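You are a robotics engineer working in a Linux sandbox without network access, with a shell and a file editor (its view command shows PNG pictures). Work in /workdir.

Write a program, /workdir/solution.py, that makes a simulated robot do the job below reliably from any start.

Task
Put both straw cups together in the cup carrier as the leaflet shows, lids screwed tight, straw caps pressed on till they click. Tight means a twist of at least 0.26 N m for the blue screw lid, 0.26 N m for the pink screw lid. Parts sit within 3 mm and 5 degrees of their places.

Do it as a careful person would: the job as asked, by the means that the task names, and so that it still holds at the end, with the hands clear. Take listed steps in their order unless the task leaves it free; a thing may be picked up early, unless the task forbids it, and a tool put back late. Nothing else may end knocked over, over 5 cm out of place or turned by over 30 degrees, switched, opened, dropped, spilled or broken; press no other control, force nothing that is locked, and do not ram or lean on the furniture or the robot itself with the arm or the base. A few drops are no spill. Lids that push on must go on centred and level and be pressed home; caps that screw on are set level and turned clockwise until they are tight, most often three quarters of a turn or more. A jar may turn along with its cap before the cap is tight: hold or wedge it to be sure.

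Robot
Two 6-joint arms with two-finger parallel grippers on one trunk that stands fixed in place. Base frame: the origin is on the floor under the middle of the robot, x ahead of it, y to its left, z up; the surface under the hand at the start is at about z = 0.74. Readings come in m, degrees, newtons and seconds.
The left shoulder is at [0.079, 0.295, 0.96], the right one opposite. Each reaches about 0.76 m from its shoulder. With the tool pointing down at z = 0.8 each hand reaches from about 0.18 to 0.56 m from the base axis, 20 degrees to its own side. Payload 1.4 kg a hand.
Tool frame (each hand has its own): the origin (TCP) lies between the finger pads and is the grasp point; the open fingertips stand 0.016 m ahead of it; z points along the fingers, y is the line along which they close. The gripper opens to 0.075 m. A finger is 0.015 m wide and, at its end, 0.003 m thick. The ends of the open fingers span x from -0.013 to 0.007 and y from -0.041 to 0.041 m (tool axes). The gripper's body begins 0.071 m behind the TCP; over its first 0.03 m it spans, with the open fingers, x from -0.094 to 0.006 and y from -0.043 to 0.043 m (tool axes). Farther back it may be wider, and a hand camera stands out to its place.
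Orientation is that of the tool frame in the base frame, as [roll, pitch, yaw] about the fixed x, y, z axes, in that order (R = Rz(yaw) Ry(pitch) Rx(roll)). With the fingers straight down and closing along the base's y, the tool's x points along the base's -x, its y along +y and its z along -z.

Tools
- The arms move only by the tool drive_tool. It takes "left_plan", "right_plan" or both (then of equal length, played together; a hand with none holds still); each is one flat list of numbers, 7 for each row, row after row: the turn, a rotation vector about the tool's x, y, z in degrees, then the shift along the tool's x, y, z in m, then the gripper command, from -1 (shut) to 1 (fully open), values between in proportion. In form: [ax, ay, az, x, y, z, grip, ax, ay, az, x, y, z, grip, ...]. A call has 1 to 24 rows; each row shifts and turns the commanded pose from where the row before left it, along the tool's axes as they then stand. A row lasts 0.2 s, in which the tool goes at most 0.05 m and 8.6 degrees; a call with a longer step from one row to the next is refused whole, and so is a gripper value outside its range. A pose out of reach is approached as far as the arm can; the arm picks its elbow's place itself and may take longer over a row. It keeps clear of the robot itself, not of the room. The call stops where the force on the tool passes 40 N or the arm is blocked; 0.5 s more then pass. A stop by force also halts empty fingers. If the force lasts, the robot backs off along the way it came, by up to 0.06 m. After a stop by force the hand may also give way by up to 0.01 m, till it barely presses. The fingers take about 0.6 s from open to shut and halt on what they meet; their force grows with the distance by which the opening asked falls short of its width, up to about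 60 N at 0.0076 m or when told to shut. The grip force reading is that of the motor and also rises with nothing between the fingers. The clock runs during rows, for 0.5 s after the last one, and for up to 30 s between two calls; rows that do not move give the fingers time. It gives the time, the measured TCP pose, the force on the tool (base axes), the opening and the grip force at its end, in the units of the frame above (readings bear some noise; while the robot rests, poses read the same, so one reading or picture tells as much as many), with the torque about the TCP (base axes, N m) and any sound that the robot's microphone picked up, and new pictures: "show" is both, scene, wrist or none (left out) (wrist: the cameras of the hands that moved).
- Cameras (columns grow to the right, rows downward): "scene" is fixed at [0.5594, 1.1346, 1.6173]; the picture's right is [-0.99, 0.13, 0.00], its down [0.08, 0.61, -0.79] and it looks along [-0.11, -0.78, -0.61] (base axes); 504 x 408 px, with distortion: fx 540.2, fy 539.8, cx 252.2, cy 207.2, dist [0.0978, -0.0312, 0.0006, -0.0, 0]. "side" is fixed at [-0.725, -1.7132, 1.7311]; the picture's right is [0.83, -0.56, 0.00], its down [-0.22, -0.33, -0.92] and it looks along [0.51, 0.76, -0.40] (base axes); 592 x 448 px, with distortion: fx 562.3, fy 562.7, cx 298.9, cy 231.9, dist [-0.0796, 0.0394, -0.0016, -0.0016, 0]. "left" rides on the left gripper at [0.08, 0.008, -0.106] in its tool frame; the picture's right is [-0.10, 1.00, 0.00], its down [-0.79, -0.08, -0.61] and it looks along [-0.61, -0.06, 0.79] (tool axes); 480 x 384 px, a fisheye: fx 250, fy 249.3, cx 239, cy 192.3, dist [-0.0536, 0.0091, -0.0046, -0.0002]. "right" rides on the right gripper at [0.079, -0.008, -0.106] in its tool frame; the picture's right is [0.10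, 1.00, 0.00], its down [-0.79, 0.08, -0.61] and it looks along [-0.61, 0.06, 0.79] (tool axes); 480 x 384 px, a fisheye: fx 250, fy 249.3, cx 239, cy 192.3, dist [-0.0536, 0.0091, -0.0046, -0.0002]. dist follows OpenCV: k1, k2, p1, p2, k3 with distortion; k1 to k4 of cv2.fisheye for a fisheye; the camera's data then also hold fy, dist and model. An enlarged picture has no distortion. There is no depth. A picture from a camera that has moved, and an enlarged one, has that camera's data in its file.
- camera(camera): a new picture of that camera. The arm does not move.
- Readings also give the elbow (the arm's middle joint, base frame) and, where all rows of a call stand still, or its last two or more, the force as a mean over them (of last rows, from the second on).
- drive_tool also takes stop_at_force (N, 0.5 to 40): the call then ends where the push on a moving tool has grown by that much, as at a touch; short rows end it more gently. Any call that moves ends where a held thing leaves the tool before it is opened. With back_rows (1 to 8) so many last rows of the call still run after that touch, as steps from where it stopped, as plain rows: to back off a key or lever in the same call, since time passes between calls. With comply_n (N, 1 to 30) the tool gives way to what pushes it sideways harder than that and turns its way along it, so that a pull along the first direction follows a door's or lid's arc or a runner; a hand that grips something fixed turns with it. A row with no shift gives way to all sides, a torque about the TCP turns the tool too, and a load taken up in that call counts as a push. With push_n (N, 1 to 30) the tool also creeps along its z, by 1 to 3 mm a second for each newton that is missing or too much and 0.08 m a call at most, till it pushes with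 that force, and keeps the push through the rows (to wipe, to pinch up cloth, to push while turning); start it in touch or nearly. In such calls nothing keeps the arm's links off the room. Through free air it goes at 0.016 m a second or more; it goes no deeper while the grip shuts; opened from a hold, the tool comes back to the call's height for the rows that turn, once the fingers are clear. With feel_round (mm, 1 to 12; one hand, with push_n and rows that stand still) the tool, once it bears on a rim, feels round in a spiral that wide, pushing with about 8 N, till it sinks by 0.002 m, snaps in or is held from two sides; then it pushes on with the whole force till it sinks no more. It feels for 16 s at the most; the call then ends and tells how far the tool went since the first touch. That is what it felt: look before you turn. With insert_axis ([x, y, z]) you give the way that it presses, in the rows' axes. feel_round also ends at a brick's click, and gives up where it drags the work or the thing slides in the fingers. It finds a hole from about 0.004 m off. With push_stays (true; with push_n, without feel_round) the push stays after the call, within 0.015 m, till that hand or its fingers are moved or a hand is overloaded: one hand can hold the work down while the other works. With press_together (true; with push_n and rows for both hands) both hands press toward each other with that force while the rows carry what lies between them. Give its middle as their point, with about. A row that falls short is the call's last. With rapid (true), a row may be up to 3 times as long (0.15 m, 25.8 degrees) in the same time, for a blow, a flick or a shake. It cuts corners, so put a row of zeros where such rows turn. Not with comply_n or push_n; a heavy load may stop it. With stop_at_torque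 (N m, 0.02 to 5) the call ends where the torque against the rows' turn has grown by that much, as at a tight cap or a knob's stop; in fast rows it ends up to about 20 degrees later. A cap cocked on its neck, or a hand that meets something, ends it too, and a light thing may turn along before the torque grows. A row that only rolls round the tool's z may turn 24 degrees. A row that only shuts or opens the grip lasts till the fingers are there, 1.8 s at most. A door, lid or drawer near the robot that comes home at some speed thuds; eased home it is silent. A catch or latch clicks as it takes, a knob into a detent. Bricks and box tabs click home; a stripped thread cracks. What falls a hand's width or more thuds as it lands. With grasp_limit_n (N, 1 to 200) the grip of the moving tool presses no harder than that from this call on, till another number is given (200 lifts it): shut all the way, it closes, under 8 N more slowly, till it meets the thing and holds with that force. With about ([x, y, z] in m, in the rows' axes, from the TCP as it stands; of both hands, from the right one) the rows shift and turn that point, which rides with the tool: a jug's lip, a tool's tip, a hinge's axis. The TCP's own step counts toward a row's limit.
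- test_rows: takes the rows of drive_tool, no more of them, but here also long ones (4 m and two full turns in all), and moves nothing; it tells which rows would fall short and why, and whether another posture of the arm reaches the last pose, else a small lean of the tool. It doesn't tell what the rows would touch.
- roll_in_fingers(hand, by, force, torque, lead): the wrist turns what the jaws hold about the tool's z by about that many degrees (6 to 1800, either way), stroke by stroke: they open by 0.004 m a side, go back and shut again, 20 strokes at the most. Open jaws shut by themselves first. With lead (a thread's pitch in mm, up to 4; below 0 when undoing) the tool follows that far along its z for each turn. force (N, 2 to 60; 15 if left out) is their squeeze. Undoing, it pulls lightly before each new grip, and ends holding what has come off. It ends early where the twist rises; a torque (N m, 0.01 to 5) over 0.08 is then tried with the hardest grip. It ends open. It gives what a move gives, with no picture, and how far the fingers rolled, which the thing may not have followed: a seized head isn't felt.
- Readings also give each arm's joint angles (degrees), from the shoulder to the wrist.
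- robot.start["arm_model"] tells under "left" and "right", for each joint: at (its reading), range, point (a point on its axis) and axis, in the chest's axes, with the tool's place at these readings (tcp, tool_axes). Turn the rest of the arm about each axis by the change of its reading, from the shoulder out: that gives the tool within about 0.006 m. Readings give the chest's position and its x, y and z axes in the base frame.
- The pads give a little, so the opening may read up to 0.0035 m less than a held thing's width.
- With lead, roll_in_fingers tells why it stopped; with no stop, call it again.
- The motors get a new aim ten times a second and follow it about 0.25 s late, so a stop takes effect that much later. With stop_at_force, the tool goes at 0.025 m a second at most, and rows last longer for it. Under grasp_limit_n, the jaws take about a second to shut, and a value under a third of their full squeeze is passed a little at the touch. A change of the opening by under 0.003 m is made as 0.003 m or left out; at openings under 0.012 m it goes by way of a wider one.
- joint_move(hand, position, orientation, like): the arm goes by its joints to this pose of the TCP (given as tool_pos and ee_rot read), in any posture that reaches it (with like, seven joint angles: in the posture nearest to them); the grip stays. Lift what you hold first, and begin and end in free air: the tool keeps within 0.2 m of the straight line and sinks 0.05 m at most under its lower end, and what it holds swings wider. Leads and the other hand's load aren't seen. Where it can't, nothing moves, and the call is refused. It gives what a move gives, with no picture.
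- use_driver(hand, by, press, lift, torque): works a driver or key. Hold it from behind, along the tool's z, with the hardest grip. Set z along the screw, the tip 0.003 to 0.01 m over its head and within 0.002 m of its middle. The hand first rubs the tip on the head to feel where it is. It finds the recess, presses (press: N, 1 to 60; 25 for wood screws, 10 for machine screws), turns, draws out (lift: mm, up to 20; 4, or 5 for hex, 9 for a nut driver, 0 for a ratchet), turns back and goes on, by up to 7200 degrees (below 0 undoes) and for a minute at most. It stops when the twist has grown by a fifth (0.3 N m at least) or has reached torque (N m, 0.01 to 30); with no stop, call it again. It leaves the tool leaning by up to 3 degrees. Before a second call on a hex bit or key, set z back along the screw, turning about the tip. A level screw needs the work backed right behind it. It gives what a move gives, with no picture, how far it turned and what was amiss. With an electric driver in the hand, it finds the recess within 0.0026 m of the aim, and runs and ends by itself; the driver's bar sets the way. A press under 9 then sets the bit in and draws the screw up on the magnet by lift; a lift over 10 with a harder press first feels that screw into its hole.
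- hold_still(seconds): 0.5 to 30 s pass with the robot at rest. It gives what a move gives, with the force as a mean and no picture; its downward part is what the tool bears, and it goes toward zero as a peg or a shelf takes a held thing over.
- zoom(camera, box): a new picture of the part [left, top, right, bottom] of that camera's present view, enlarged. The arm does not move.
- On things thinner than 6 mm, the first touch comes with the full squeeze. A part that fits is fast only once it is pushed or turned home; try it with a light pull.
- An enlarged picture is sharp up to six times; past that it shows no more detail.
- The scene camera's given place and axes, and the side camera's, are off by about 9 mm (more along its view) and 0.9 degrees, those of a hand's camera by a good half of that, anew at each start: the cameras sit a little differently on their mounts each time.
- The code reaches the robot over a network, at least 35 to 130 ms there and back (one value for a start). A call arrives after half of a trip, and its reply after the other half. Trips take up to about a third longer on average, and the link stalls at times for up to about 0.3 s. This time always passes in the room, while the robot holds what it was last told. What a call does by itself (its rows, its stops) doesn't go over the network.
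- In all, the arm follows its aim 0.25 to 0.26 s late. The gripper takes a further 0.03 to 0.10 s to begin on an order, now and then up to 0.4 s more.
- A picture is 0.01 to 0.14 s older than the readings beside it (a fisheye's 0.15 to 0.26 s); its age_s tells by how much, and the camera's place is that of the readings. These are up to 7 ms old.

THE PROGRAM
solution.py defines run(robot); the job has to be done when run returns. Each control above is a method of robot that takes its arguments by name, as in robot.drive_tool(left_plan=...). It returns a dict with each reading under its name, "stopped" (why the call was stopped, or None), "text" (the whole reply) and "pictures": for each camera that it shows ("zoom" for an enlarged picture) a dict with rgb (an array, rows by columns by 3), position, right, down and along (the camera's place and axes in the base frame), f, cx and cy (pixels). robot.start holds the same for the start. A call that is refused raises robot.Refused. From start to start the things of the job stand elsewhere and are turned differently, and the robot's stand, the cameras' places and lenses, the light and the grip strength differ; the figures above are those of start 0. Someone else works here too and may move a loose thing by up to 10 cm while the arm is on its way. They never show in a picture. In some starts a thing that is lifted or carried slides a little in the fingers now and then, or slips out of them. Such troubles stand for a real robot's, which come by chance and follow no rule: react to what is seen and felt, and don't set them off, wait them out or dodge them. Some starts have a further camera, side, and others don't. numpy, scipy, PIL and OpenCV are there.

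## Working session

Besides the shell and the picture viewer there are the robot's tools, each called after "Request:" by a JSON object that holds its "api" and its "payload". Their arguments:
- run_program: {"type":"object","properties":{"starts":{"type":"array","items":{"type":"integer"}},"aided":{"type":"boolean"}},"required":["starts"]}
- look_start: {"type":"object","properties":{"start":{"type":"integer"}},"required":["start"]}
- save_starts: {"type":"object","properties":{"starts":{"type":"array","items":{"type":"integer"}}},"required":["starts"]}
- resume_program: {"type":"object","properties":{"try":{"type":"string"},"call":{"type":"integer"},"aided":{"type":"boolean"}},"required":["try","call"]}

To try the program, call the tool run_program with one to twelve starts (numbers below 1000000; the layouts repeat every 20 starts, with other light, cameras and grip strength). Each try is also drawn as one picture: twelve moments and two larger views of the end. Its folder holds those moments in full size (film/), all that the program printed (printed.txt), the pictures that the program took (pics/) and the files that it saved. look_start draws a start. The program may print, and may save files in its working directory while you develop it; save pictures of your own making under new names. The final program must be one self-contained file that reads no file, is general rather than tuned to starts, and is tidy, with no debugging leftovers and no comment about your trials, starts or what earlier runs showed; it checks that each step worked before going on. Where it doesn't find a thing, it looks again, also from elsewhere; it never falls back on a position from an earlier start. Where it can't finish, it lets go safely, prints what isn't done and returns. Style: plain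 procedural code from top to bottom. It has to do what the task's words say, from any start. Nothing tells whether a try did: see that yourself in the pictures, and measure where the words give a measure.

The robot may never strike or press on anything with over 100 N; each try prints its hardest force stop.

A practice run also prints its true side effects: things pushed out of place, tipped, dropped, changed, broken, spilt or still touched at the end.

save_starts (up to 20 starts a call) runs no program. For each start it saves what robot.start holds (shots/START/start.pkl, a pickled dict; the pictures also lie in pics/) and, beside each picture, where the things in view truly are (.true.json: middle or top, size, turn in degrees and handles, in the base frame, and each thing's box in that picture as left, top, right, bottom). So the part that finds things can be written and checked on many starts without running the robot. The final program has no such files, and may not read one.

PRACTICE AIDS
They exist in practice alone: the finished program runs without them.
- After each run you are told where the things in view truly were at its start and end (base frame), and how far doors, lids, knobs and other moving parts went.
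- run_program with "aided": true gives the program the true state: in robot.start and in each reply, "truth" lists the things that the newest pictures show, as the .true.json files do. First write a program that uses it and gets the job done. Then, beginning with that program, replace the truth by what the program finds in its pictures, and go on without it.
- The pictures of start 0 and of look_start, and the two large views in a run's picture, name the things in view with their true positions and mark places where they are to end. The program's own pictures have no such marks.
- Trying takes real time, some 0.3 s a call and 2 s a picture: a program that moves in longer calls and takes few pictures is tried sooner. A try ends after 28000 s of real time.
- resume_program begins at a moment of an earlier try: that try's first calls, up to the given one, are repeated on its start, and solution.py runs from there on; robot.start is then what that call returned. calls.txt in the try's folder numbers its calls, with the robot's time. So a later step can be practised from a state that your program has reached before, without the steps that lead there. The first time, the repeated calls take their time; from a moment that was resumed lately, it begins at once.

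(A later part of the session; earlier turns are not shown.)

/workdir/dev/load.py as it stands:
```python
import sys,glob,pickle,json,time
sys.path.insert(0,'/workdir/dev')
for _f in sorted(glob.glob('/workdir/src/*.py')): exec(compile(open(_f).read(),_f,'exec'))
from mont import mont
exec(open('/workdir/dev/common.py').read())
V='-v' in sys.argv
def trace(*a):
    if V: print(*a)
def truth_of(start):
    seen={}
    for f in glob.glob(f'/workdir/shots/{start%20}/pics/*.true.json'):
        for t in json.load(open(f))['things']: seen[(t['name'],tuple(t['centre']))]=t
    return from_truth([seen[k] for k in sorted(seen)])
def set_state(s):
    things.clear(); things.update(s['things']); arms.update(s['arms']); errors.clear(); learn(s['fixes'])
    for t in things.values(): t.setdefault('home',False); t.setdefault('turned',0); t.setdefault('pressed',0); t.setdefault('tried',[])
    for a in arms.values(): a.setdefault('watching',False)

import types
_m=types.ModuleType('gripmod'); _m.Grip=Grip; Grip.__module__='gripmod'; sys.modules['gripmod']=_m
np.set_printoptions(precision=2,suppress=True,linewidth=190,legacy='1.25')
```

Request:
{"api": "resume_program", "payload": {"try": "038_start92", "call": 378, "aided": true}}

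```text
start 92: the program crashed; ended at 566 s after 43 calls; force stops 0; side effects: none; picture: runs/042_start92/film.png
truly, at the start (base frame, m): cup carrier middle [0.345, -0.158, 0.748], turned -85.0 degrees; blue bumper middle [0.28, 0.054, 0.756], turned 9.0 degrees; blue cup middle [0.603, 0.061, 0.787], turned -41.0 degrees; fruit basket middle [0.492, 0.267, 0.779], turned 10.0 degrees; blue straw middle [0.488, -0.1, 0.81], turned 20.0 degrees; pink bumper middle [0.537, -0.251, 0.756], turned -8.0 degrees; pink cup middle [0.473, -0.352, 0.787], turned 23.0 degrees; fruit basket middle [0.623, -0.46, 0.779], turned -6.0 degrees; pink straw middle [0.508, -0.157, 0.81], turned 20.0 degrees; blue screw lid middle [0.402, 0.07, 0.755], turned -45.0 degrees; blue straw cap middle [0.49, -0.023, 0.749], turned -78.0 degrees; pink screw lid middle [0.383, -0.351, 0.755], turned 175.0 degrees; pink straw cap middle [0.643, -0.27, 0.749], turned -89.0 degrees; straw stand middle [0.498, -0.129, 0.76], turned -70.0 degrees
truly, at the end (base frame, m): cup carrier middle [0.345, -0.159, 0.748], turned -85.0 degrees; blue bumper middle [0.344, -0.106, 0.761], turned -39.0 degrees; blue cup middle [0.366, 0.054, 0.787], turned -106.0 degrees; blue straw middle [0.488, -0.1, 0.81], turned 20.0 degrees; pink bumper middle [0.353, -0.211, 0.761], turned -9.0 degrees; pink cup middle [0.371, -0.371, 0.787], turned -102.0 degrees; fruit basket middle [0.372, -0.372, 0.803], turned -120.0 degrees; pink straw middle [0.508, -0.157, 0.81], turned 20.0 degrees; blue screw lid middle [0.366, 0.054, 0.837], turned 165.0 degrees; blue straw cap middle [0.49, -0.023, 0.749], turned -78.0 degrees; pink screw lid middle [0.371, -0.371, 0.837], turned -45.0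 degrees; pink straw cap middle [0.643, -0.27, 0.749], turned -89.0 degrees; straw stand middle [0.498, -0.129, 0.76], turned -70.0 degrees
pink lid: there is no room for both hands
pink lid: there is no room for both hands
pink lid: there is no room for both hands
pink lid: there is no room for both hands
pink lid: there is no room for both hands
pink lid: there is no room for both hands
Traceback (most recent call last):
  File "solution.py", line 2457, in run
    try: f(robot)
         ~^^^^^^^
  File "solution.py", line 2481, in run
    go_on(robot,'/workdir/runs/038_start92/state_378.pkl',['pink lid'])
    ~~~~~^^^^^^^^^^^^^^^^^^^^^^^^^^^^^^^^^^^^^^^^^^^^^^^^^^^^^^^^^^^^^^
  File "solution.py", line 2466, in go_on
    if not things[other]['home']: persist(robot,other,advance)
                                  ~~~~~~~^^^^^^^^^^^^^^^^^^^^^
  File "solution.py", line 2361, in persist
    done, troubles = step(robot, name, troubles >= 3), 0
                     ~~~~^^^^^^^^^^^^^^^^^^^^^^^^^^^^
  File "solution.py", line 2313, in advance
    pick(robot, name, grip, spin)
    ~~~~^^^^^^^^^^^^^^^^^^^^^^^^^
  File "solution.py", line 1959, in pick
    approach(robot, name, grip, spin)
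    ~~~~~~~~^^^^^^^^^^^^^^^^^^^^^^^^^
  File "solution.py", line 1925, in approach
    travel(robot, hand, over(hover))
    ~~~~~~^^^^^^^^^^^^^^^^^^^^^^^^^^
  File "solution.py", line 976, in travel
    move_freely(robot, {hand: route(hand, goal)}, still=2)
    ~~~~~~~~~~~^^^^^^^^^^^^^^^^^^^^^^^^^^^^^^^^^^^^^^^^^^^
  File "solution.py", line 945, in move_freely
    follow(robot, paths, speed, still)
    ~~~~~~^^^^^^^^^^^^^^^^^^^^^^^^^^^^
  File "solution.py", line 921, in follow
    send(robot, aims, still)
    ~~~~^^^^^^^^^^^^^^^^^^^^
  File "solution.py", line 877, in send
    reply = robot.drive_tool(**{hand + "_plan": rows_through(series[first:first + 25], arms[hand]["grip"])
  File "solution.py", line 2434, in call
    if DEV['t']>DEV['limit'] or DEV['troubles']>DEV['most']: raise RuntimeError('dev limit')
                                                             ^^^^^^^^^^^^^^^^^^^^^^^^^^^^^^^
RuntimeError: dev limit
```

```bash
cd /workdir; cut -c1-220 runs/042_start92/trace.txt | head -90; sed -n 1,400p src/f_plan.py
```

```text
[378 0s] settled? pink lid [ 0.11 -0.08  0.24] 0.0 0.0
[378 0s] plan blue cup 28.3 Grip(hand='right', height=0.066, tilt=-10, skew=0, short=0) 45 None
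[381 505s]   look r innov [-0.  -0.4  0.   0.1  0.2 -0. ] carrier:303/1.0 stand:58/1.0 bcap:31/1.0 pcap:30/0.5 bbumper:94/0.7 pbumper:55/0.3 pstraw:59/0.8 blid:194/0.8 plid:81/0.9 
[383 508s]   look r innov [-0.2 -0.1  0.2 -0.1  0.1 -0.2] carrier:179/1.0 stand:41/1.0 bcap:15/1.0 pcap:15/0.5 bbumper:52/0.5 pbumper:58/0.6 pstraw:64/0.9 blid:70/0.8 plid:35/0.9 
[389 514s]    in hand blue cup 0.77 [69] 0 0
[389 514s]   look r innov [-0.1  0.1 -0.4  0.4  1.8 -1.1] carrier:273/1.0 stand:54/1.0 bcup:37/0.9 bcap:10/0.6 pcap:30/0.5 bbumper:112/0.6 pbumper:54/0.3 pstraw:79/0.9 plid:73/0.8 
[389 514s] STATE blue cup False
        truth blue cup [0.345, -0.105] z0.79 yaw 164 t1
[391 519s]   look r innov [ 0.2  0.3 -0.1  0.3 -0.2 -0.4] carrier:119/1.0 bcup:52/0.6 bbumper:109/0.8 
[396 524s]   look r innov [-0.   0.   0.1  0.3  0.5 -1.4] carrier:124/1.0 bcup:78/0.7 bbumper:111/0.8 blid:194/0.7 
[396 524s] STATE blue cup True
        truth blue cup [0.366, 0.054] z0.74 yaw -106 t0
[396 524s] STATE pink lid False
        truth pink screw lid [0.353, -0.212] z0.831 yaw -15 t0
[396 524s] settled? pink lid [-0.  0.  0.] 0.0 0.0
[396 524s] plan pink cup 28.2 Grip(hand='right', height=0.066, tilt=-10, skew=0, short=0) 15 None
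[399 535s]   look r innov [-0.  -0.2  0.  -1.   1.5  0.5] carrier:324/1.0 stand:40/1.0 bcup:63/0.7 bbumper:86/0.8 blid:87/0.8 pbumper:92/0.6 plid:198/0.8 
[401 537s]   look r innov [ 0.2 -0.4 -0.5  0.4  1.   1.2] carrier:205/1.0 stand:29/0.8 bcup:61/0.7 bbumper:81/0.8 blid:20/1.0 pbumper:51/0.6 plid:71/0.8 
[408 545s]    in hand pink cup 0.86 [57] -0.005 0
[408 545s]   look r innov [ 0.2  0.1  0.  -0.2 -1.6 -0.4] carrier:302/1.0 bcup:63/0.7 pcup:70/0.8 bbumper:111/0.6 blid:87/0.8 pbumper:116/0.6 
[408 545s] STATE pink cup False
        truth pink cup [0.355, -0.211] z0.79 yaw -72 t1
[410 548s]   look r innov [-0.2 -0.3  0.3 -0.1  1.8  0. ] carrier:164/1.0 stand:102/0.9 pcup:45/0.8 bstraw:13/0.8 pbumper:111/0.7 pstraw:37/0.9 
[415 553s]   look r innov [-0.  -0.1  0.1  0.2  0.6 -0.5] carrier:178/1.0 stand:100/0.9 bcap:19/0.8 pcup:78/0.9 bbumper:21/1.0 bstraw:19/0.9 pbumper:111/0.6 plid:190/0.9 pstraw:63/0.9 
[415 553s] STATE pink cup True
        truth pink cup [0.371, -0.371] z0.74 yaw -102 t0
[415 553s] STATE pink lid False
        truth pink screw lid [0.371, -0.371] z0.822 yaw -45 t0
[415 553s] settled? pink lid [-0.12  0.06  0.6 ] 0.0 0.0
[415 553s] tightening None
pink lid: there is no room for both hands
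[417 558s] settled? pink lid [-0.12  0.06  0.  ] 0.0 0.0
[417 558s] tightening None
pink lid: there is no room for both hands
[419 562s] settled? pink lid [-0.12  0.06  0.  ] 0.0 0.0
[419 562s] tightening None
pink lid: there is no room for both hands
[421 566s] settled? pink lid [-0.12  0.06  0.  ] 0.0 0.0
[421 566s] tightening None
pink lid: there is no room for both hands
[421 566s] settled? pink lid [-0.12  0.06  0.  ] 0.0 0.0
[421 566s] tightening None
pink lid: there is no room for both hands
[421 566s] settled? pink lid [-0.12  0.06  0.  ] 0.0 0.0
[421 566s] tightening None
pink lid: there is no room for both hands
[421 566s] plan blue cup 14.1 Grip(hand='right', height=0.066, tilt=10, skew=0, short=0) 45 None
[421 566s] real 179
# ---------------------------------------------------------------- choosing grips
# A part is pinched across its axis at some height, a little ahead of the TCP. Tilt is the angle
# between the fingers and that axis, spin the turn about it. A part that can't be reached so is
# pinched askew, at another height or short, with the very fingertips, and laid down elsewhere.

Grip = namedtuple("Grip", "hand height tilt skew short", defaults=[0, 0])

PINCH = 0.009
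PINCH_HEIGHT = {"bumper": 0.025, "cup": 0.066, "basket": 0.075, "lid": 0.012, "straw": 0.1262, "cap": 0.015}
WIDTH = {"bumper": 0.059, "cup": 0.052, "basket": 0.047, "lid": 0.058, "straw": 0.008, "cap": 0.018}
# How high a part's foot sits over that of the part it goes on, and how far above that it meets the opening.
SEAT = {"bumper": 0.005, "cup": 0.004, "basket": 0.0244, "lid": 0.082, "straw": -0.054, "cap": 0.1145}
ENTRY = {"bumper": 0.0116, "cup": 0.028, "basket": 0.0696, "lid": 0.0215, "straw": 0.084, "cap": 0.0155}
HOVER = 0.04
# A cup is held at these heights from its lid's foot, by a hand that comes down from higher up.
HOLD_HEIGHTS = (-0.039, -0.031, -0.023, -0.017)
HOLD_TILTS = (-75, -67, -60, -52, -45, -38)
HOLD_HOVER = 0.075
SHORT_STROKE = 10
TILTS = range(-180, 180, 5)
ASKEW = [dict(skew=-20), dict(skew=20)]
IF_STANDING = {"bumper": [dict(height=0.018, short=0.017)], "lid": [dict(height=0.007, short=0.017)]}
IF_LYING = {"bumper": ASKEW, "cup": [dict(height=0.03), *ASKEW], "basket": ASKEW, "lid": ASKEW,
            "straw": [dict(height=0.02), *(dict(height=0.06, skew=skew) for skew in (-35, 0, 35)), dict(height=0.09)],
            "cap": [*(dict(skew=skew, short=short) for skew in range(0, 180, 30) for short in (0, 0.006) if skew or short),
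                    dict(height=0.006, short=0.006)]}


def seat_of(name):
    """The pose in which a part is to be set on its base."""
    kind, (p, R) = things[name]["kind"], things[BASE[name]]["pose"]
    if kind == "cap":
        return point_on((p, R), SEAT[kind]), R
    if kind == "bumper":
        across = POCKET[0] * (-1 if things[name]["colour"] == "blue" else 1)
        p = p + R @ [across / 1000, POCKET[1] / 1000, 0]
    return p + SEAT[kind] * UP, np.eye(3)


def home_pose(name):
    """The pose of a part that is home: a lid may be high on its thread, and a straw keeps its lean."""
    p, R = seat_of(name)
    if things[name]["kind"] == "straw":
        R = things[name]["pose"][1]
        p = p + STRAW_PIVOT * (UP - R[:, 2])
    return p + thread_left(name) * UP, R


def mouth_of(name):
    """The pose in which a part meets its opening; for a cap that is on, that in which it rests on an upright straw."""
    if things[name]["on"]:
        return shifted(seat_of(BASE[name]), (SEAT["cap"] + PROUD["cap"]) * UP)
    seat = seat_of(name)
    return point_on(seat, ENTRY[things[name]["kind"]]), seat[1]


def way_out(kind, base):
    """How far a part must be lifted to be clear of what it rests on."""
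    return ENTRY[kind] + 0.015 if base not in (None, "stand") else 0.05 if base else 0.03


def axis_frame(R):
    """A round part's orientation with a spin that depends on its axis alone."""
    if R[2, 2] > 0.7:
        return swing(UP, R[:, 2])
    if R[2, 2] < -0.7:
        return swing(-UP, R[:, 2]) @ about("y", 180)
    return about("z", np.degrees(np.arctan2(R[1, 2], R[0, 2]))) @ about("y", angle(R[:, 2], UP))


def grasp_pose(pose, grip, spin):
    """The tool pose for a grip on a part, with the fingertips kept off the table."""
    R = about("z", grip.skew) @ axis_frame(pose[1]) @ about("z", spin) @ about("y", -grip.tilt) @ FINGERS_DOWN
    p = point_on(pose, grip.height) - (PINCH + grip.short) * R[:, 2]
    return p + max(0, TABLE + 0.001 - p[2] - 0.0155 * R[2, 2] + 0.006 * abs(R[2, 0])) * UP, R


def opening(kind, skew=0):
    return min(WIDE_OPEN, WIDTH[kind] + (0.027 if skew else 0.018))


def joint_strain(hand, poses):
    """The joints for some tool poses, and what speaks against them; infinite where they can't be had."""
    joints, room = [], 90
    for pose in poses:
        joints.append(joints_for(hand, pose))
        room = min(room, joint_room(joints[-1]))
        if room < max(0, 3 - berth["waived"]):
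            return np.inf, joints
    return max(0, 14 - room) ** 2 / 25 + (joints[0][4] / 45) ** 2 + (joints[0][5] / 100) ** 2, joints


def stretching(hand, joints):
    return overreach(hand, min(joints, key=lambda q: q[2])) ** 2 / 10


def crowding(hand, joints, gap, world, touching):
    free = 1000 * min(clearance(hand, q, gap, world, touching) for q in joints)
    return max(0, 24 - free) ** 2 / 40 if free > 3 - berth["waived"] else np.inf


def grips_for(name):
    """The plain grips on a part as it rests now, and the makeshifts."""
    kind, axis = things[name]["kind"], things[name]["pose"][1][:, 2]
    height = min(PINCH_HEIGHT[kind], PROFILE[kind][-1][1] / 1000 - 0.018) if axis[2] < -0.7 else PINCH_HEIGHT[kind]
    plain = [Grip(hand, height, tilt) for hand in HANDS for tilt in TILTS]
    ways = IF_STANDING if axis[2] > 0.7 else IF_LYING if axis[2] > -0.7 else {}
    return plain, [grip._replace(**way) for grip in plain for way in ways.get(kind, [])]


def awkwardness(grip):
    return (3 if grip.skew == 90 else 8 * bool(grip.skew)) + 12 * bool(grip.short)


def grips_at(name, pose, base, grips):
    """For each of the grips that can hold a part at a pose on a base, and over it: the least cost and its spin.

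    Grips like those that the part has had before cost more, so that a new try goes another way.
    """
    kind, touching, best = things[name]["kind"], [name] + stack_under(base), {}
    others = [thing for other, thing in known().items() if other not in touching]
    worlds = {hand: obstacles(hand, [name]) for hand in HANDS}
    lifts = np.array([0, 1, 0.5]) * max(HOVER, way_out(kind, base))
    watched = point_on(pose, ENTRY[kind] if base else PINCH_HEIGHT[kind])
    for grip in grips:
        hand, options = grip.hand, []
        stale = sum(old._replace(tilt=grip.tilt) == grip and abs(old.tilt - grip.tilt) <= 10 for old in things[name]["tried"])
        for spin in range(-180, 180, 15 if abs(pose[1][2, 2]) > 0.7 else 180):
            tool = grasp_pose(pose, grip, spin)
            if tool[1][2, 2] < 0.4:
                options.append((*joint_strain(hand, [shifted(tool, lift * UP) for lift in lifts]), spin, tool))
        for cost, joints, spin, tool in sorted(options, key=lambda option: option[0]):
            if cost >= best.get(grip, [np.inf])[0]:
                break
            cost += stretching(hand, joints)
            eye = compose(shifted(tool, lifts[1] * UP), arms[hand]["mount"])[0]
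            cost += crowding(hand, joints, opening(kind, grip.skew), worlds[hand], touching) + stale ** 2 / 2
            cost += 6 * hidden(watched[None], eye, others)[0] + ((angle(tool[1][:, 2], -UP) - 10) / 35) ** 2
            if cost < best.get(grip, [np.inf])[0]:
                best[grip] = cost, spin
    return best


def best_transfer(here, there):
    """The cost of the cheapest grip that serves at two places, and that grip; infinite if there is none."""
    return min([(here[grip][0] + there[grip][0] + awkwardness(grip), grip) for grip in here if grip in there],
               default=(np.inf, None))


def free_spots(name):
    """Roomy places on the table within easy reach, the best first."""
    world = obstacles("left", [name])
    spots = np.array([(x, y) for x in np.arange(0.27, 0.6, 0.025) for y in np.arange(-0.45, 0.46, 0.025)])
    room = np.array([distances(np.array([[*spot, TABLE + 0.01, 0], [*spot, TABLE + 0.09, 0]]), world).min() for spot in spots])
    near = np.linalg.norm(spots - things[name]["pose"][0][:2], axis=1)
    merit = np.minimum(room, 0.11) - 0.15 * np.hypot(spots[:, 0] - 0.38, 0.5 * spots[:, 1]) - 0.05 * near
    chosen = []
    for i in np.argsort(-merit):
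        if room[i] > 0.03 + max(WIDTH[things[name]["kind"]], PROFILE[things[name]["kind"]][-1][1] / 1000) / 2:
            if all(np.linalg.norm(spots[i] - other) > 0.09 for other in chosen):
                chosen.append(spots[i])
    return chosen[:8]


def plan_move(name):
    """The grip and spin with which to pick a part, and where to lay it down first if that grip can't take it home.

    Where there is none, the next plan may go a little closer to things and to the joints' limits.
    """
    part = things[name]
    kind, pose = part["kind"], part["pose"]
    plain, makeshifts = grips_for(name)
    here, home = grips_at(name, pose, part["on"], plain), grips_at(name, seat_of(name), BASE[name], plain)
    (cost, grip), relay = best_transfer(here, home), None
    if cost > 12:
        here.update(grips_at(name, pose, part["on"], makeshifts))
        grips = sorted(here, key=lambda g: here[g][0] + awkwardness(g))[:25] + list(home)
        rests = [] if upright(part) else [(heading, 90) for heading in range(0, 360, 30)]
        rests += [(0, 0)] * (kind not in SLENDER)
        for spot in free_spots(name):
            for rest in rests:
                place = resting(kind, spot, *rest)
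                there = grips_at(name, place, None, set(grips))
                first, candidate = best_transfer(here, there)
                total = first + 6 + min(40, best_transfer(there, home)[0])
                if total < cost:
                    cost, grip, relay = total, candidate, place
            if relay and cost < 14 + here[grip][0] + awkwardness(grip):
                break
    if cost == np.inf:
        berth["waived"] += 2
        raise Trouble("no hand can move it")
    trace("plan", name, round(cost, 1), grip, here[grip][1], relay and relay[0])
    return grip, here[grip][1], relay


def stations(name, grips, hover):
    """Where a hand can come down on a lid or its cup: for each grip and spin, the room, the strain and the arm's spheres."""
    hand, found = grips[0].hand, {}
    world, touching = obstacles(hand), [f"{things[name]['colour']} {kind}" for kind in ("bumper", "cup", "basket", "lid")]
    for grip, spin in product(grips, range(0, 360, 10)):
        tool = grasp_pose(things[name]["pose"], grip, spin)
        cost, joints = joint_strain(hand, [shifted(tool, lift * UP) for lift in (0, hover / 2, hover)])
        if cost < np.inf and joint_room(joints[0]) > 4:
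            room = min(clearance(hand, q, WIDE_OPEN, world, touching) for q in joints)
            if room > 0.002:
                shapes = [arm_spheres(hand, q, WIDE_OPEN) for q in joints[::2]]
                spheres = np.array([np.vstack([body[4:], fingers[::3]]) for body, fingers in shapes])
                found[grip, spin] = room, cost + stretching(hand, joints) / 3, spheres
    return found


def plan_stroke(name):
    """The grip for a long stroke that turns a lid, and its first and last spin."""
    options = []
    for grip in (Grip(hand, PINCH_HEIGHT["lid"], tilt) for hand in HANDS for tilt in range(0, 50, 10)):
        free, length = stations(name, [grip], HOVER), 0
        for spin in range(720, 0, -10):
            room, cost, _ = free.get((grip, spin % 360), (0, 0, None))
            length = length + 10 if room > 0.01 and cost < 5 else 0
            options.append((min(length, 200) - abs(grip.tilt - 10) + length / 100, grip, spin + length - 10, spin))
    _, grip, first, last = max(options)
    if first - last < 30:
        raise Trouble("no hand can turn it")
    return grip, first, last


def plan_tightening(name):
    """The grips and spins for one hand to hold a cup and for the other to give its lid a short stroke, if there is room."""
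    options = []
    for holder in HANDS:
        holds = stations(name, [Grip(holder, *way) for way in product(HOLD_HEIGHTS, HOLD_TILTS)], HOLD_HOVER)
        turns = stations(name, [Grip(other_hand(holder), PINCH_HEIGHT["lid"], tilt) for tilt in range(-45, 70, 10)], HOVER)
        spheres = np.reshape([turn[2] for turn in turns.values()], (-1, 4))
        for hold, (room, cost, own) in holds.items() if turns else ():
            gaps = spacing(spheres, own[0]).reshape(len(turns), -1).min(1) - berth["arms"]
            rooms = {turn: min(room, gap, turns[turn][0], 0.02) for turn, gap in zip(turns, gaps) if gap > 0.002}
            for grip, spin in rooms:
                least = min(rooms.get((grip, (spin - back) % 360), 0) for back in range(0, SHORT_STROKE + 1, 10))
                strain = cost + turns[grip, spin][1] + abs(grip.tilt - 15) / 15
                options += [(least - strain / 3000, least, *hold, grip, spin)] if least > 0.006 else []
    trace("tightening", max(options, default=None))
    return max(options, default=())[2:]
```

```bash
cd /workdir; cat src/g_skills.py
```

```text
# ---------------------------------------------------------------- picking and setting

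BUMPER_SQUEEZED = 0.051
GRIP_FORCE = {"cup": 30, "basket": 25, "lid": 40, "straw": 35, "cap": 30}
TOLERANCE = {"bumper": 0.001, "cup": 0.001, "basket": 0.0013, "lid": 0.0008, "straw": 0.0006, "cap": 0.0006}
# How far over its seat a part may come to rest before it is let go or fastened.
PROUD = {"bumper": 0, "cup": 0, "basket": 0.004, "lid": 0.0055, "straw": 0, "cap": 0.001}
# The depths at which a part is looked at as it goes in.
STAGES = {"bumper": (0.006,), "cup": (0.006, 0.016), "basket": (0.006, 0.016), "lid": (0.006,),
          "straw": (0.006, 0.016, 0.074), "cap": (0.006,)}
# Where to aim, in millimetres across and along the jaws, as one try follows another.
AIMS = [(0, 0), (0, 0), (1, 0), (-1, 0), (0, 1), (0, -1), (2, 0), (-2, 0)]


def pinch_point(tool):
    return tool[0] + PINCH * tool[1][:, 2]


def close_up(name, point):
    return point, WIDTH[things[name]["kind"]] / 2 + 0.018


def reach(robot, hand, goal):
    """Move to a pose, and again while the readings say that it was missed; but no lower than the fingers can go."""
    for within in (0.0016, 0.0016, 0.0018, 0.0022, 0.0026, 0.003):
        miss, push = pinch_point(true_pose(hand)) - pinch_point(goal), arms[hand]["force"][2]
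        if push > 7 and miss[2] > 0.008:
            raise Trouble("the fingers have come down on something")
        if push > 7:
            goal = shifted(goal, (max(miss[2], 0) + push / 10000) * UP)
        elif np.linalg.norm(miss) < within:
            return
        move(robot, hand, goal)
    if np.linalg.norm(pinch_point(true_pose(hand)) - pinch_point(goal)) > 0.008:
        raise Trouble(f"the {hand} hand does not get there")


def expect(robot, name, hand, *spots):
    """Look at a part that stands somewhere. It or what it bears has to show, unless it lies behind something."""
    part = things[name]
    seen = any(name in stack_under(other) for other in look(robot, hand, *spots))
    eye = compose(true_pose(hand), arms[hand]["mount"])[0]
    others = [thing for other, thing in known().items() if other != name]
    behind = not part["on"] and hidden(edges_of(part, eye)[0], eye, others).mean() > 0.5
    if part["lost"] or not seen and not behind:
        part["lost"] = True
        raise Trouble("it is not where it was")


def holding(hand, kind):
    return kind == "bumper" or arms[hand]["gap"] > WIDTH[kind] - 0.0055


def pinch(robot, name, grip, force):
    """Shut the fingers on a part, which then rides with the hand."""
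    part, hand = things[name], grip.hand
    if part["kind"] == "bumper":
        set_gap(robot, hand, BUMPER_SQUEEZED)
    else:
        shut(robot, hand, force)
    if not holding(hand, part["kind"]):
        part["lost"] = True
        raise Trouble("the fingers missed it")
    p, R = compose(inverse(true_pose(hand)), part["pose"])
    part.update(held=hand, grip=grip, in_hand=(p - point_on((p, R), grip.height) * [0, 1, 0], R), pivot=grip.height, loose=3)


def let_go(robot, name, gap):
    part = things[name]
    hand = part["held"]
    part.update(held=None, pivot=0, doubt=freedom(part, 2, 8))
    jostled(name)
    set_gap(robot, hand, gap)


def approach(robot, name, grip, spin, hover=HOVER):
    """Bring the open fingers round a part. The other hand makes room, unless it holds something."""
    hand = grip.hand

    def over(height):
        return shifted(grasp_pose(things[name]["pose"], grip, spin), height * UP)

    if arms[other_hand(hand)]["grip"] > -1:
        park(robot, other_hand(hand))
    arms[hand]["grip"] = 2 * opening(things[name]["kind"], grip.skew) / WIDE_OPEN - 1
    travel(robot, hand, over(hover))
    expect(robot, name, hand, (pinch_point(over(0)), 0.05))
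    if np.linalg.norm((true_pose(hand)[0] - over(0)[0])[:2]) > 0.004:
        move(robot, hand, over(hover - 0.008))
    move(robot, hand, over(0.002))
    expect(robot, name, hand)
    reach(robot, hand, over(0))


def check_hold(robot, name, *spots):
    """Look at a held part and make sure that it is still there. Returns the names of the things seen."""
    part = things[name]
    hand, kind = part["held"], part["kind"]
    if kind == "straw" and part["loose"] > 0.5:
        spots += ((point_on(held_pose(name), 0.11), 0.025),)
    seen = look(robot, hand, *spots) if holding(hand, kind) else []
    if name not in seen and part["loose"] < 1 and holding(hand, kind) and arms[hand]["squeeze"] > 0.3:
        part["loose"] = 3
        seen = look(robot, hand, *spots)
    if not holding(hand, kind) or kind == "bumper" and name not in seen:
        part.update(pose=resting(kind, pinch_point(true_pose(hand))), lost=True)
        let_go(robot, name, opening(kind))
        raise Trouble("it has slipped out of the fingers")
    return seen


def held_pose(name):
    return compose(true_pose(things[name]["held"]), things[name]["in_hand"])


def pick(robot, name, grip, spin):
    """Grip a part and lift it clear."""
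    part = things[name]
    part["tried"].append(grip)
    approach(robot, name, grip, spin)
    pinch(robot, name, grip, GRIP_FORCE.get(part["kind"]))
    jostled(name)
    lift = way_out(part["kind"], part["on"]) * (part["pose"][1][:, 2] if part["on"] == BASE[name] else UP)
    part.update(on=None, turned=0)
    move(robot, grip.hand, shifted(true_pose(grip.hand), lift), 0.07)
    check_hold(robot, name, close_up(name, held_pose(name)[0]))


def tool_for(name, pose, like):
    """The tool pose, turned much like another, that puts a held part at a pose."""
    p, R = things[name]["in_hand"]
    turned = swing(like[1] @ R[:, 2], pose[1][:, 2]) @ like[1]
    return pose[0] - turned @ p, turned


def withdraw(robot, name):
    """Let go of a part, take the fingers up and see how it has come to rest."""
    part = things[name]
    hand, height = part["held"], PINCH_HEIGHT[part["kind"]]
    let_go(robot, name, max(arms[hand]["gap"], WIDTH[part["kind"]]) + 0.014)
    rise(robot, hand, 0.035)
    if part["on"]:
        part.update(pivot=height, doubt=doubt_of([2, 2, 0], [2, 2, 2]))
    expect(robot, name, hand, close_up(name, point_on(part["pose"], height)))


def set_down(robot, name, places):
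    """Leave a held part on the table, at the first of some poses that the hand can reach."""
    part = things[name]
    hand, grip = part["held"], part["grip"]
    for pose in places:
        for _, spin in grips_at(name, pose, None, [grip]).values():
            travel(robot, hand, shifted(grasp_pose(pose, grip, spin), 0.025 * UP))
            check_hold(robot, name)
            follow(robot, {hand: line(hand, shifted(grasp_pose(pose, grip, spin), -0.001 * UP))}, 0.04)
            part["pose"] = pose
            withdraw(robot, name)
            return
    raise Trouble("there is no place to set it down")


def put_aside(robot, name):
    """Leave a held part at any free place, standing if it can stand."""
    kind, spots = things[name]["kind"], free_spots(name)
    rests = [(heading, 90) for heading in range(0, 360, 30)]
    rests.insert(len(rests) * (kind == "straw"), (0, 0))
    set_down(robot, name, (resting(kind, spot, *rest) for rest in rests for spot in spots))


def landing(name, aim):
    """Where a held part's foot lands beside a point if the shoulder alone lowers it, and its height over it.

    Also how a degree of each joint changes these three, and the foot's shift for each metre of height.
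    """
    hand, foot = things[name]["held"], held_pose(name)[0]
    points, axes, _ = chain(hand, joints_for(hand, true_pose(hand)))
    moves = np.radians(np.cross(axes, foot - points))
    arc = moves[1] / moves[1, 2]
    along_arc = np.eye(3) - np.outer(arc * [1, 1, 0], UP)
    return along_arc @ (foot - aim), moves @ along_arc.T, arc


def nudge(robot, hand, offset, effects):
    """Cancel a small offset with the one or two joints that can do so most exactly."""
    options = []
    for joints in [*combinations((0, 2, 3, 4, 5), 1), *combinations((0, 2, 3, 4, 5), 2)]:
        turns, lever = np.zeros(6), effects[list(joints), :2]
        turns[list(joints)] = np.linalg.solve(lever @ lever.T + 0.0004 ** 2 * np.eye(len(joints)), -lever @ offset[:2])
        after = offset + turns @ effects
        slop = (turns != 0) * np.where(turns * arms[hand]["lag"] > 0, 0.04, 0.1) * np.linalg.norm(effects[:, :2], axis=1)
        spoilt = np.r_[after[:2], slop, 0.0003 * turns, max(0, abs(after[2] - 0.0045) - 0.002)]
        options.append((spoilt @ spoilt, turns))
    turns = min(options, key=lambda option: option[0])[1]
    trace("   nudge", 1000 * offset, turns)
    turn_joints(robot, hand, turns)
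    arms[hand]["aim"] = arms[hand]["q"] + arms[hand]["lag"] + SAG


def watch_mouth(robot, name):
    """Look at a held part and at the opening that it is to enter. Returns the pose in which it meets that."""
    seen = check_hold(robot, name, close_up(name, mouth_of(name)[0]))
    if lost(BASE[name]) or not set(seen) & set(stack_under(BASE[name])):
        things["carrier"]["lost"] = True
        raise Trouble("its place is not where it was")
    return mouth_of(name)


def align(robot, name, like, bias=0):
    """Bring a held part just over its opening, looking at both until they line up."""
    hand, kind = things[name]["held"], things[name]["kind"]
    for _ in range(5):
        aim, R = shifted(watch_mouth(robot, name), bias)
        offset, _, arc = landing(name, aim)
        miss, lean = np.hypot(*offset[:2]), angle(held_pose(name)[1][:, 2], R[:, 2])
        trace("align", name, 1000 * offset, round(lean, 1), "in hand", 1000 * point_on(things[name]["in_hand"], things[name]["pivot"]))
        if miss > 0.045:
            raise Trouble("its place has moved")
        if miss > 0.004 or lean > 2.5 or not 0.001 < offset[2] < 0.008:
            over = tool_for(name, (aim + 0.0045 * arc, R), like)
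            if (miss > 0.005 or lean > 4) and not things[name]["on"]:
                move(robot, hand, shifted(over, 0.007 * UP))
            move(robot, hand, over, 0.05)
        elif miss < TOLERANCE[kind]:
            return
        for _ in range(3):
            offset, effects, _ = landing(name, aim)
            if np.hypot(*offset[:2]) < 0.6 * TOLERANCE[kind]:
                break
            nudge(robot, hand, offset, effects)


def sink(robot, name, depth):
    """Lower a lined-up part by the shoulder alone, to so deep in its opening."""
    for most in (0.016, 0.004):
        offset, effects, _ = landing(name, mouth_of(name)[0])
        if depth + offset[2] > 0.0015:
            turn_joints(robot, things[name]["held"], np.eye(6)[1] * -min(depth + offset[2], most) / effects[1, 2])


def enter(robot, name, like):
    """Lower a lined-up part into its opening and on to its seat. Returns whether it got there."""
    part = things[name]
    hand, kind = part["held"], part["kind"]
    for depth in STAGES[kind]:
        if depth == STAGES[kind][0]:
            sink(robot, name, depth)
        else:
            follow(robot, {hand: line(hand, tool_for(name, shifted(mouth_of(name), -depth * UP), like))}, 0.05)
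        part["loose"] = 0.7
        jostled(BASE[name], 0.7)
        miss = -watch_mouth(robot, name)[0] + held_pose(name)[0]
        trace("entering", name, 1000 * miss, arms[hand]["force"])
        if miss[2] > -max(0.0015, depth - 0.008) or np.hypot(*miss[:2]) > 0.005 + 0.08 * max(0, depth - 0.016):
            return False
    for slack in (0.003, 0.006):
        follow(robot, {hand: line(hand, tool_for(name, shifted(seat_of(name), -0.001 * UP), like))}, 0.06)
        trace("down", name, 1000 * (held_pose(name)[0] - seat_of(name)[0]), arms[hand]["force"])
        if (held_pose(name)[0] - seat_of(name)[0])[2] < PROUD[kind] + slack:
            return True
    return False


def lift_out(robot, name):
    """Take a held part up till it is clear of its opening."""
    part = things[name]
    above = held_pose(name)[0] - seat_of(name)[0]
    lift = way_out(part["kind"], BASE[name]) - above[2] if np.hypot(*above[:2]) < 0.05 else 0
    rise(robot, part["held"], max(lift, 0.012))
    part["loose"] = 3
    jostled(BASE[name])


def insert(robot, name):
    """Carry a held part to its opening, put it in and let go."""
    part, seat = things[name], seat_of(name)
    axis = part["in_hand"][1][:, 2]
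    grip = part["grip"]._replace(tilt=np.degrees(np.arctan2(-axis[0], -axis[2])))
    ways = {} if awkwardness(grip) else grips_at(name, seat, BASE[name], [grip])
    if not ways:
        raise Trouble("this grip does not reach its place")
    like = grasp_pose(seat, grip, ways[grip][1])
    travel(robot, part["held"], tool_for(name, shifted(seat, way_out(part["kind"], BASE[name]) * UP), like))
    if part["kind"] in SLENDER:
        stand_by(robot, name)
    part["loose"] = 3
    jaws = unit(like[1][:, 1] * [1, 1, 0])
    for across, along in AIMS:
        align(robot, name, like, (across * np.cross(UP, jaws) + along * jaws) / 1000)
        if enter(robot, name, like):
            part.update(pose=shifted(seat_of(name), thread_left(name) * UP), on=BASE[name])
            withdraw(robot, name)
            return
        lift_out(robot, name)
    raise Trouble("it does not go in")


def settled(name):
    """Whether a part rests on its seat. If so, the map takes the part's height and axis from that."""
    part, seat = things[name], seat_of(name)
    kind = part["kind"]
    height = STRAW_PIVOT if kind == "straw" else PINCH_HEIGHT[kind]
    miss, lean = point_on(part["pose"], height) - point_on(seat, height), angle(part["pose"][1][:, 2], seat[1][:, 2])
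    if part["on"] == BASE[name]:  # dev
        trace("settled?", name, 1000 * miss, round(lean, 1), round(angle(part["pose"][1][:, 2], UP), 1))
    astray = np.hypot(*miss[:2]) > (0.008 if kind == "lid" else 0.004)
    amiss = astray or abs(miss[2] - PROUD[kind] / 2) > PROUD[kind] / 2 + 0.004 or lean > (8 if kind in SLENDER else 5)
    if part["on"] != BASE[name] or amiss and not part["turned"]:
        return False
    part.update(pose=shifted(home_pose(name), miss * [1, 1, 0]), pivot=0, doubt=freedom(part, 1))
    return True


# ---------------------------------------------------------------- fastening
# A lid is run down its thread with one hand; once it is snug, the cup turns along. Then the other
# hand holds the cup. The twist that is read holds the wrist's friction too, so twice the least is asked.

TIGHT = 0.26
THREAD_TURN = 455
THREAD_HEIGHT = 0.0045
FREE_TURNING = 560


def thread_left(name):
    """How far a lid has yet to sink on its thread."""
    part = things[name]
    return (part["kind"] == "lid") * THREAD_HEIGHT * max(0, 1 - part.get("turned", 0) / THREAD_TURN)


def arc(name, grip, first, last):
    """The path along which a grip turns round a lid."""
    spins = np.linspace(first, last, 2 + int(abs(last - first) / 3))
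    return {grip.hand: [joints_for(grip.hand, grasp_pose(things[name]["pose"], grip, spin)) for spin in spins]}


def regrip(robot, name, grip, spin, first):
    """Let go of a lid and take the fingers back to where a stroke begins."""
    let_go(robot, name, WIDE_OPEN)
    move_freely(robot, arc(name, grip, spin, first))
    expect(robot, name, grip.hand)
    reach(robot, grip.hand, grasp_pose(things[name]["pose"], grip, first))


def screw(robot, name):
    """Turn a lid clockwise in long strokes, pressing the cup down so that it stays."""
    lid = things[name]
    grip, first, last = plan_stroke(name)
    trace("screw", grip, first, last)
    approach(robot, name, grip, first)
    while True:
        pinch(robot, name, grip, 60)
        last = max(last, first - 20 - FREE_TURNING + lid["turned"])
        follow(robot, arc(name, grip, first, last), force=14)
        trace("   turned", arms[grip.hand]["force"], arms[grip.hand]["torque"])
        lid["turned"] += first - last
        lid["pose"] = np.r_[lid["pose"][0][:2], seat_of(name)[0][2] + thread_left(name)], np.eye(3)
        unload(robot, grip.hand)
        trace("stroke", lid["turned"], lid["pose"][0])
        if lid["turned"] >= FREE_TURNING:
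            break
        regrip(robot, name, grip, last, first)
    withdraw(robot, name)


def wring(robot, poses, twist):
    """Command the holding and the turning hand to their poses, each set ahead by its side of a twist."""
    aims = {}
    for (hand, pose), side in zip(poses.items(), (-1, 1)):
        q = true_joints(hand, pose)
        aims[hand] = np.linspace(arms[hand]["aim"], q + SAG + deflection(hand, q, 0, side * twist), 3)[1:]
        arms[hand]["lag"] = np.zeros(6)
    send(robot, aims)


def tighten(robot, name, hold, side, grip, first):
    """Hold a cup with one hand and turn its lid with the other, step by step, until it is tight."""
    lid, holder, hand = things[name], hold.hand, grip.hand
    approach(robot, name, hold, side, HOLD_HOVER)
    shut(robot, holder, 35)
    jostled(name)
    if not holding(holder, "cup"):
        raise Trouble("the fingers missed its cup")
    approach(robot, name, grip, first)
    for _ in range(15):
        pinch(robot, name, grip, 60)
        fixed, (p, R), axis, twist = true_pose(holder), true_pose(hand), lid["pose"][0], 0
        for turn in range(3, SHORT_STROKE + 4, 2):
            wring(robot, {holder: fixed, hand: (axis + about("z", -turn) @ (p - axis), about("z", -turn) @ R)}, twist)
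            twist = max(0, arms[hand]["torque"][2])
            trace("   wring", turn, arms[hand]["force"], arms[hand]["torque"], arms[holder]["force"], arms[holder]["torque"], arms[hand]["gap"], arms[holder]["gap"], 1000 * (true_pose(holder)[0] - fixed[0]), 1000 * (true_pose(hand)[0] - p))
            if twist > 2 * TIGHT:
                lid["tight"] = True
                break
        wring(robot, {holder: fixed, hand: true_pose(hand)}, 0)
        trace("stroke", turn, twist)
        if lid.get("tight"):
            break
        regrip(robot, name, grip, first - turn, first)
    withdraw(robot, name)
    park(robot, hand)
    set_gap(robot, holder, WIDE_OPEN)
    rise(robot, holder, HOLD_HOVER)


def click(robot, name):
    """Take a cap anew from above, set its straw upright and press, ever harder, until the cap is heard to snap on."""
    cap = things[name]
    ways = grips_at(name, cap["pose"], cap["on"], [Grip(hand, 0.013, tilt) for hand in HANDS for tilt in range(-20, 60, 5)])
    if not ways:
        raise Trouble("no hand can press it")
    grip = min(ways, key=lambda grip: ways[grip][0] + abs(grip.tilt - 5) / 5)
    hand = grip.hand
    trace("click", grip, ways[grip])
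    approach(robot, name, grip, ways[grip][1])
    pinch(robot, name, grip, 50)
    stand_by(robot, name)
    align(robot, name, true_pose(hand))
    sink(robot, name, 0.0005)
    things[BASE[name]]["pose"] = seat_of(BASE[name])
    cap["pose"], pose = seat_of(name), true_pose(hand)
    if not snapped():
        for force in (12, 20, 28, 34, 39):
            press(robot, hand, force, pose)
            trace("   press", force, arms[hand]["force"])
            if snapped() or arms[hand]["force"][2] > 34:
                break
        unload(robot, hand, pose)
    cap["pressed"] += 1
    withdraw(robot, name)


def snapped():
    return any("snap" in sound or "click" in sound for sound in heard)
```

```bash
cd /workdir; cat dev/t96.py; cat dev/mock.py | head -120; cat dev/mockrand.sh dev/e22.py
```

```text
exec(open('/workdir/dev/load.py').read())
import os; os.environ['SEED']='1'
r=pickle.load(open('/workdir/shots/0/start.pkl','rb')); T={}
exec(open('/workdir/dev/e22.py').read())
def sync():
    for n in BASE:
        if things[n]['home']: things[n]['pose']=home_pose(n)
n=0
for seed in range(int(sys.argv[1]),int(sys.argv[2])):
    random_layout(seed); things.update(T)
    for name in [f'{c} {k}' for k in ('bumper','cup','basket','lid') for c in COLOURS]:
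        things[name].update(on=BASE[name],home=True,turned=600); sync()
        if 'lid' in name:
            n+=1
            if not plan_tightening(name):
                out=[]
                for cup in sorted(['blue cup','pink cup'],key=lambda c:c==BASE[name]):
                    spot=free_spots(cup)[0]; things[cup].update(on=None,home=False,pose=resting('cup',spot)); sync()
                    out.append((spot,bool(plan_tightening(name))))
                    things[cup].update(on=BASE[cup],home=True); sync()
                print(seed,name,things[name]['pose'][0][:2],out,flush=True)
print(n)
exec(open('/workdir/dev/load.py').read())
s=int(sys.argv[1]); r=pickle.load(open(f'/workdir/shots/{s}/start.pkl','rb'))
d=pickle.load(open(glob.glob(f'/workdir/runs/01[567]_start{s+20}/survey.pkl')[0],'rb'))
T=from_truth(sorted(d['truth'],key=lambda t:-t['centre'][1]))
for k,v in truth_of(s).items(): T.setdefault(k,v)
rng=np.random.default_rng(0); FAIL=float(sys.argv[2]) if len(sys.argv)>2 and sys.argv[2][0]!='-' else 0
class R:
    class Refused(Exception): pass
    start=r; t=0; n=0; pics=0
    def __init__(s):
        s.q={h:joints_read(r,h) for h in HANDS}; s.cmd={h:tool_at(h,s.q[h]+SAG) for h in HANDS}; s.gap={h:.075 for h in HANDS}
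    def drive_tool(s,**k):
        out=dict(stopped=None,text='')
        for h in HANDS:
            rows=np.reshape(k.get(h+'_plan',[]),(-1,7)); F=0
            for row in rows:
                assert np.linalg.norm(row[:3])<=8.6 and np.linalg.norm(row[3:6])<=.05 and len(rows)<=24
                s.cmd[h]=compose(s.cmd[h],(row[3:6],rot(np.radians(row[:3])))); a=joints_for(h,s.cmd[h])-SAG
                s.q[h]=np.clip(s.q[h],a-FRICTION*1.1,a+FRICTION*1.1)
                s.gap[h]=(row[6]+1)/2*.075 if row[6]>-1 else WIDTH[CUR[0].split()[1]]-.001-.006*(tool_at(h,s.q[h])[0][2]<.825 and 'lid' in CUR[0] and things[CUR[0]]['on'] is not None)
                s.low=min(getattr(s,'low',(99,)),(round(s.q[h][2]),CUR[0]))
            if len(rows): s.t+=.2*len(rows)+.5
            p,Rm=tool_at(h,s.q[h]); tq=.55 if rng.random()<.12 else .05
            out.update({h+'_tool_pos':p,h+'_ee_rot':Rotation.from_matrix(Rm).as_euler('xyz',degrees=True),h+'_finger_gap':s.gap[h],h+'_finger_force':1.5,h+'_ft_force':[0,0,30],h+'_torque':[0,0,tq]})
        if 'cap' in CUR[0] and things[CUR[0]]['held'] and things[CUR[0]]['on']: out['heard']='snap'
        if things and rng.random()<FAIL: out['stopped']='mock stop'
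        s.n+=1; return out
CUR=['blue bumper']; _as=persist
def persist(robot,name,step):
    was=CUR[0]; CUR[0]=name; ok=_as(robot,name,step); CUR[0]=was; print(name,ok,f'{robot.t:.0f}s',robot.n,robot.pics); return ok
def survey(robot):
    things.update(T)
    for t in T.values(): t.setdefault('pressed',0); t.setdefault('tried',[])
    for t in T.values(): t.update(turned=0,home=False)
def look(robot,hand,*spots):
    robot.pics+=1+len(spots)
    for t in things.values():
        t['lost']=False
        if t['held']: t['pose']=compose(true_pose(hand),t['in_hand'])
    for n,t in known().items():
        if t['home'] and t['kind'] in('basket','lid') and not t['held']: t['pose']=home_pose(n)
    return [n for n in things if rng.random()>=FAIL]
def find(robot,name): things[name]["lost"]=False
def trace(*a):
    if V or a[0][:5] in('CHAOS','plan') and '-x' in sys.argv: print('     ',*a)
_route=route
def route(hand,goal):
    try: return _route(hand,goal)
    except Trouble:
        if '-r' not in sys.argv: raise
        start,end,gap=joints_for(hand,true_pose(hand)),joints_for(hand,goal),arms[hand]['gap']; world=obstacles(hand,parked=False)
        print('ROUTE',hand,CUR,start.round(),end.round(),'other',arms[other_hand(hand)]['q'].round(),arms[other_hand(hand)]['watching'])
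        for a,b in((0,0),(.08,.08),(.19,.19),(0,.13)):
            path=dense([start,raised(hand,start,a),raised(hand,end,b),end])
            out=[]
            for q in path[::2]:
                body,fing=arm_spheres(hand,q,gap); own=np.vstack([body,fing]); d=distances(own,world)
                s=spacing(own,np.vstack(world['arm']))
                out.append(f"{1000*d.min():.0f}{world['names'][d.argmin()][:1]}{world['names'][d.argmin()][5:7]}/{1000*s.min():.0f}({s.argmin()})")
            print(a,b,' '.join(out))
        sys.exit()
_sb=stand_by
def stand_by(robot,name):
    if '-s' in sys.argv and 'cap' in name and not things[name]['on']: pickle.dump((things,arms,name),open(f'/tmp/sb_{sys.argv[1]}_{name[0]}.pkl','wb'))
    return _sb(robot,name)
if '-x' in sys.argv:
    DEV={}; truth=lambda *a:0; exec(open(sys.argv[sys.argv.index('-x')+1]).read())
robot_=R(); run(robot_); print('T',round(robot_.t),'elbow',robot_.low,'cpu',round(time.process_time()))
#!/bin/bash
cd /workdir; export OMP_NUM_THREADS=1 OPENBLAS_NUM_THREADS=1
one(){ echo "S$1 $(SEED=$1 python3 dev/mock.py 0 -x dev/e22.py 2>&1 | grep -v " True " | sed 's/ *stand by//' | uniq | tr '\n' ' ' | cut -c1-330)"; }
export -f one; seq $1 $2 | xargs -P2 -I{} bash -c 'one {}'
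import os,copy
def random_layout(seed):
    g=np.random.default_rng(seed); allL=pickle.load(open('/tmp/allL.pkl','rb'))
    init_arms(r)
    def free(name,gap):
        t=things[name]; w=obstacles('left',[n for n in things if name in stack_under(n)])
        if t['kind'] in PROFILE: pts=np.array([[*middle(t)[:2],TABLE+z,{'cap':.012}.get(t['kind'],WIDTH[t['kind']]/2)] for z in (.008,.03)])
        else:
            h=np.array(CARRIER[:2] if name=='carrier' else STAND[:2])/1000
            pts=placed(np.array([(a*h[0],b*h[1],.008,0) for a in np.linspace(-1,1,7) for b in np.linspace(-1,1,5)]),t['pose'])
        return distances(pts,w).min()>gap and pts[:,0].min()>.225
    while True:
        L=copy.deepcopy(allL[g.choice([i for i in range(20) if i!=11])]); things.clear(); sg=g.choice([1,-1]); dy=g.uniform(-.04,.04)
        for n in ('leaflet','stand','blue straw','pink straw','carrier'): things[n]=L[n]
        for n in ('leaflet','stand','carrier'):
            p,Rm=things[n]['pose']; yaw=np.degrees(np.arctan2(Rm[1,0],Rm[0,0]))
            if n=='leaflet': put(n,(p*[1,sg,1]+[0,dy,0],Rm)); continue
            yaw=(yaw if sg>0 else 180-yaw)+g.uniform(-15,15)+180*g.integers(2)
            put(n,(p*[1,sg,1]+[*g.uniform(-.025,.025,2),0]+[0,dy,0],about('z',yaw)))
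        if not(free('carrier',.02) and free('stand',.01)): continue
        mid=things['leaflet']['pose'][0][1]; ok=True
        for n in [f'{c} {k}' for c in COLOURS for k in PROFILE if k!='straw']:
            things[n]=L[n]; k=L[n]['kind']
            for _ in range(200):
                M=allL[g.choice([i for i in range(20) if i!=11])]; o=M[f"{n.split()[0]} {g.choice(['bumper','cup','lid','cap'])}"]
                xy=middle(o)[:2]-[0,M['leaflet']['pose'][0][1]]; xy=xy*[1,sg]+[0,mid]+g.uniform(-.04,.04,2)
                things[n]['pose']=resting(k,xy,g.uniform(0,360),90*(k=='cap'))
                if free(n,.025) and abs(xy[1])<.56 and min(np.hypot(*(xy-arm_base(h)[:2])) for h in HANDS)<.675: break
            else: ok=False
        if ok: break
    share_baskets(); T.clear(); T.update(things); things.clear()
random_layout(int(os.environ['SEED']))
def trace(*a):
    if V: print('     ',*a)
if '-p' in sys.argv:
    for n,t in T.items():
        if t['kind'] in('carrier','stand','leaflet'): print(n,t['pose'][0][:2],round(np.degrees(np.arctan2(t['pose'][1][1,0],t['pose'][1][0,0]))))
    _pt=plan_tightening
    def plan_tightening(name):
        p=_pt(name); print(name,things[name]['pose'][0],bool(p))
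        if not p:
            pickle.dump((things,arms,name),open(f'/tmp/nt_{os.environ["SEED"]}_{int(things["blue cup"]["home"])}.pkl','wb'))
            if not things['pink cup']['home']: sys.exit()
        return p
```

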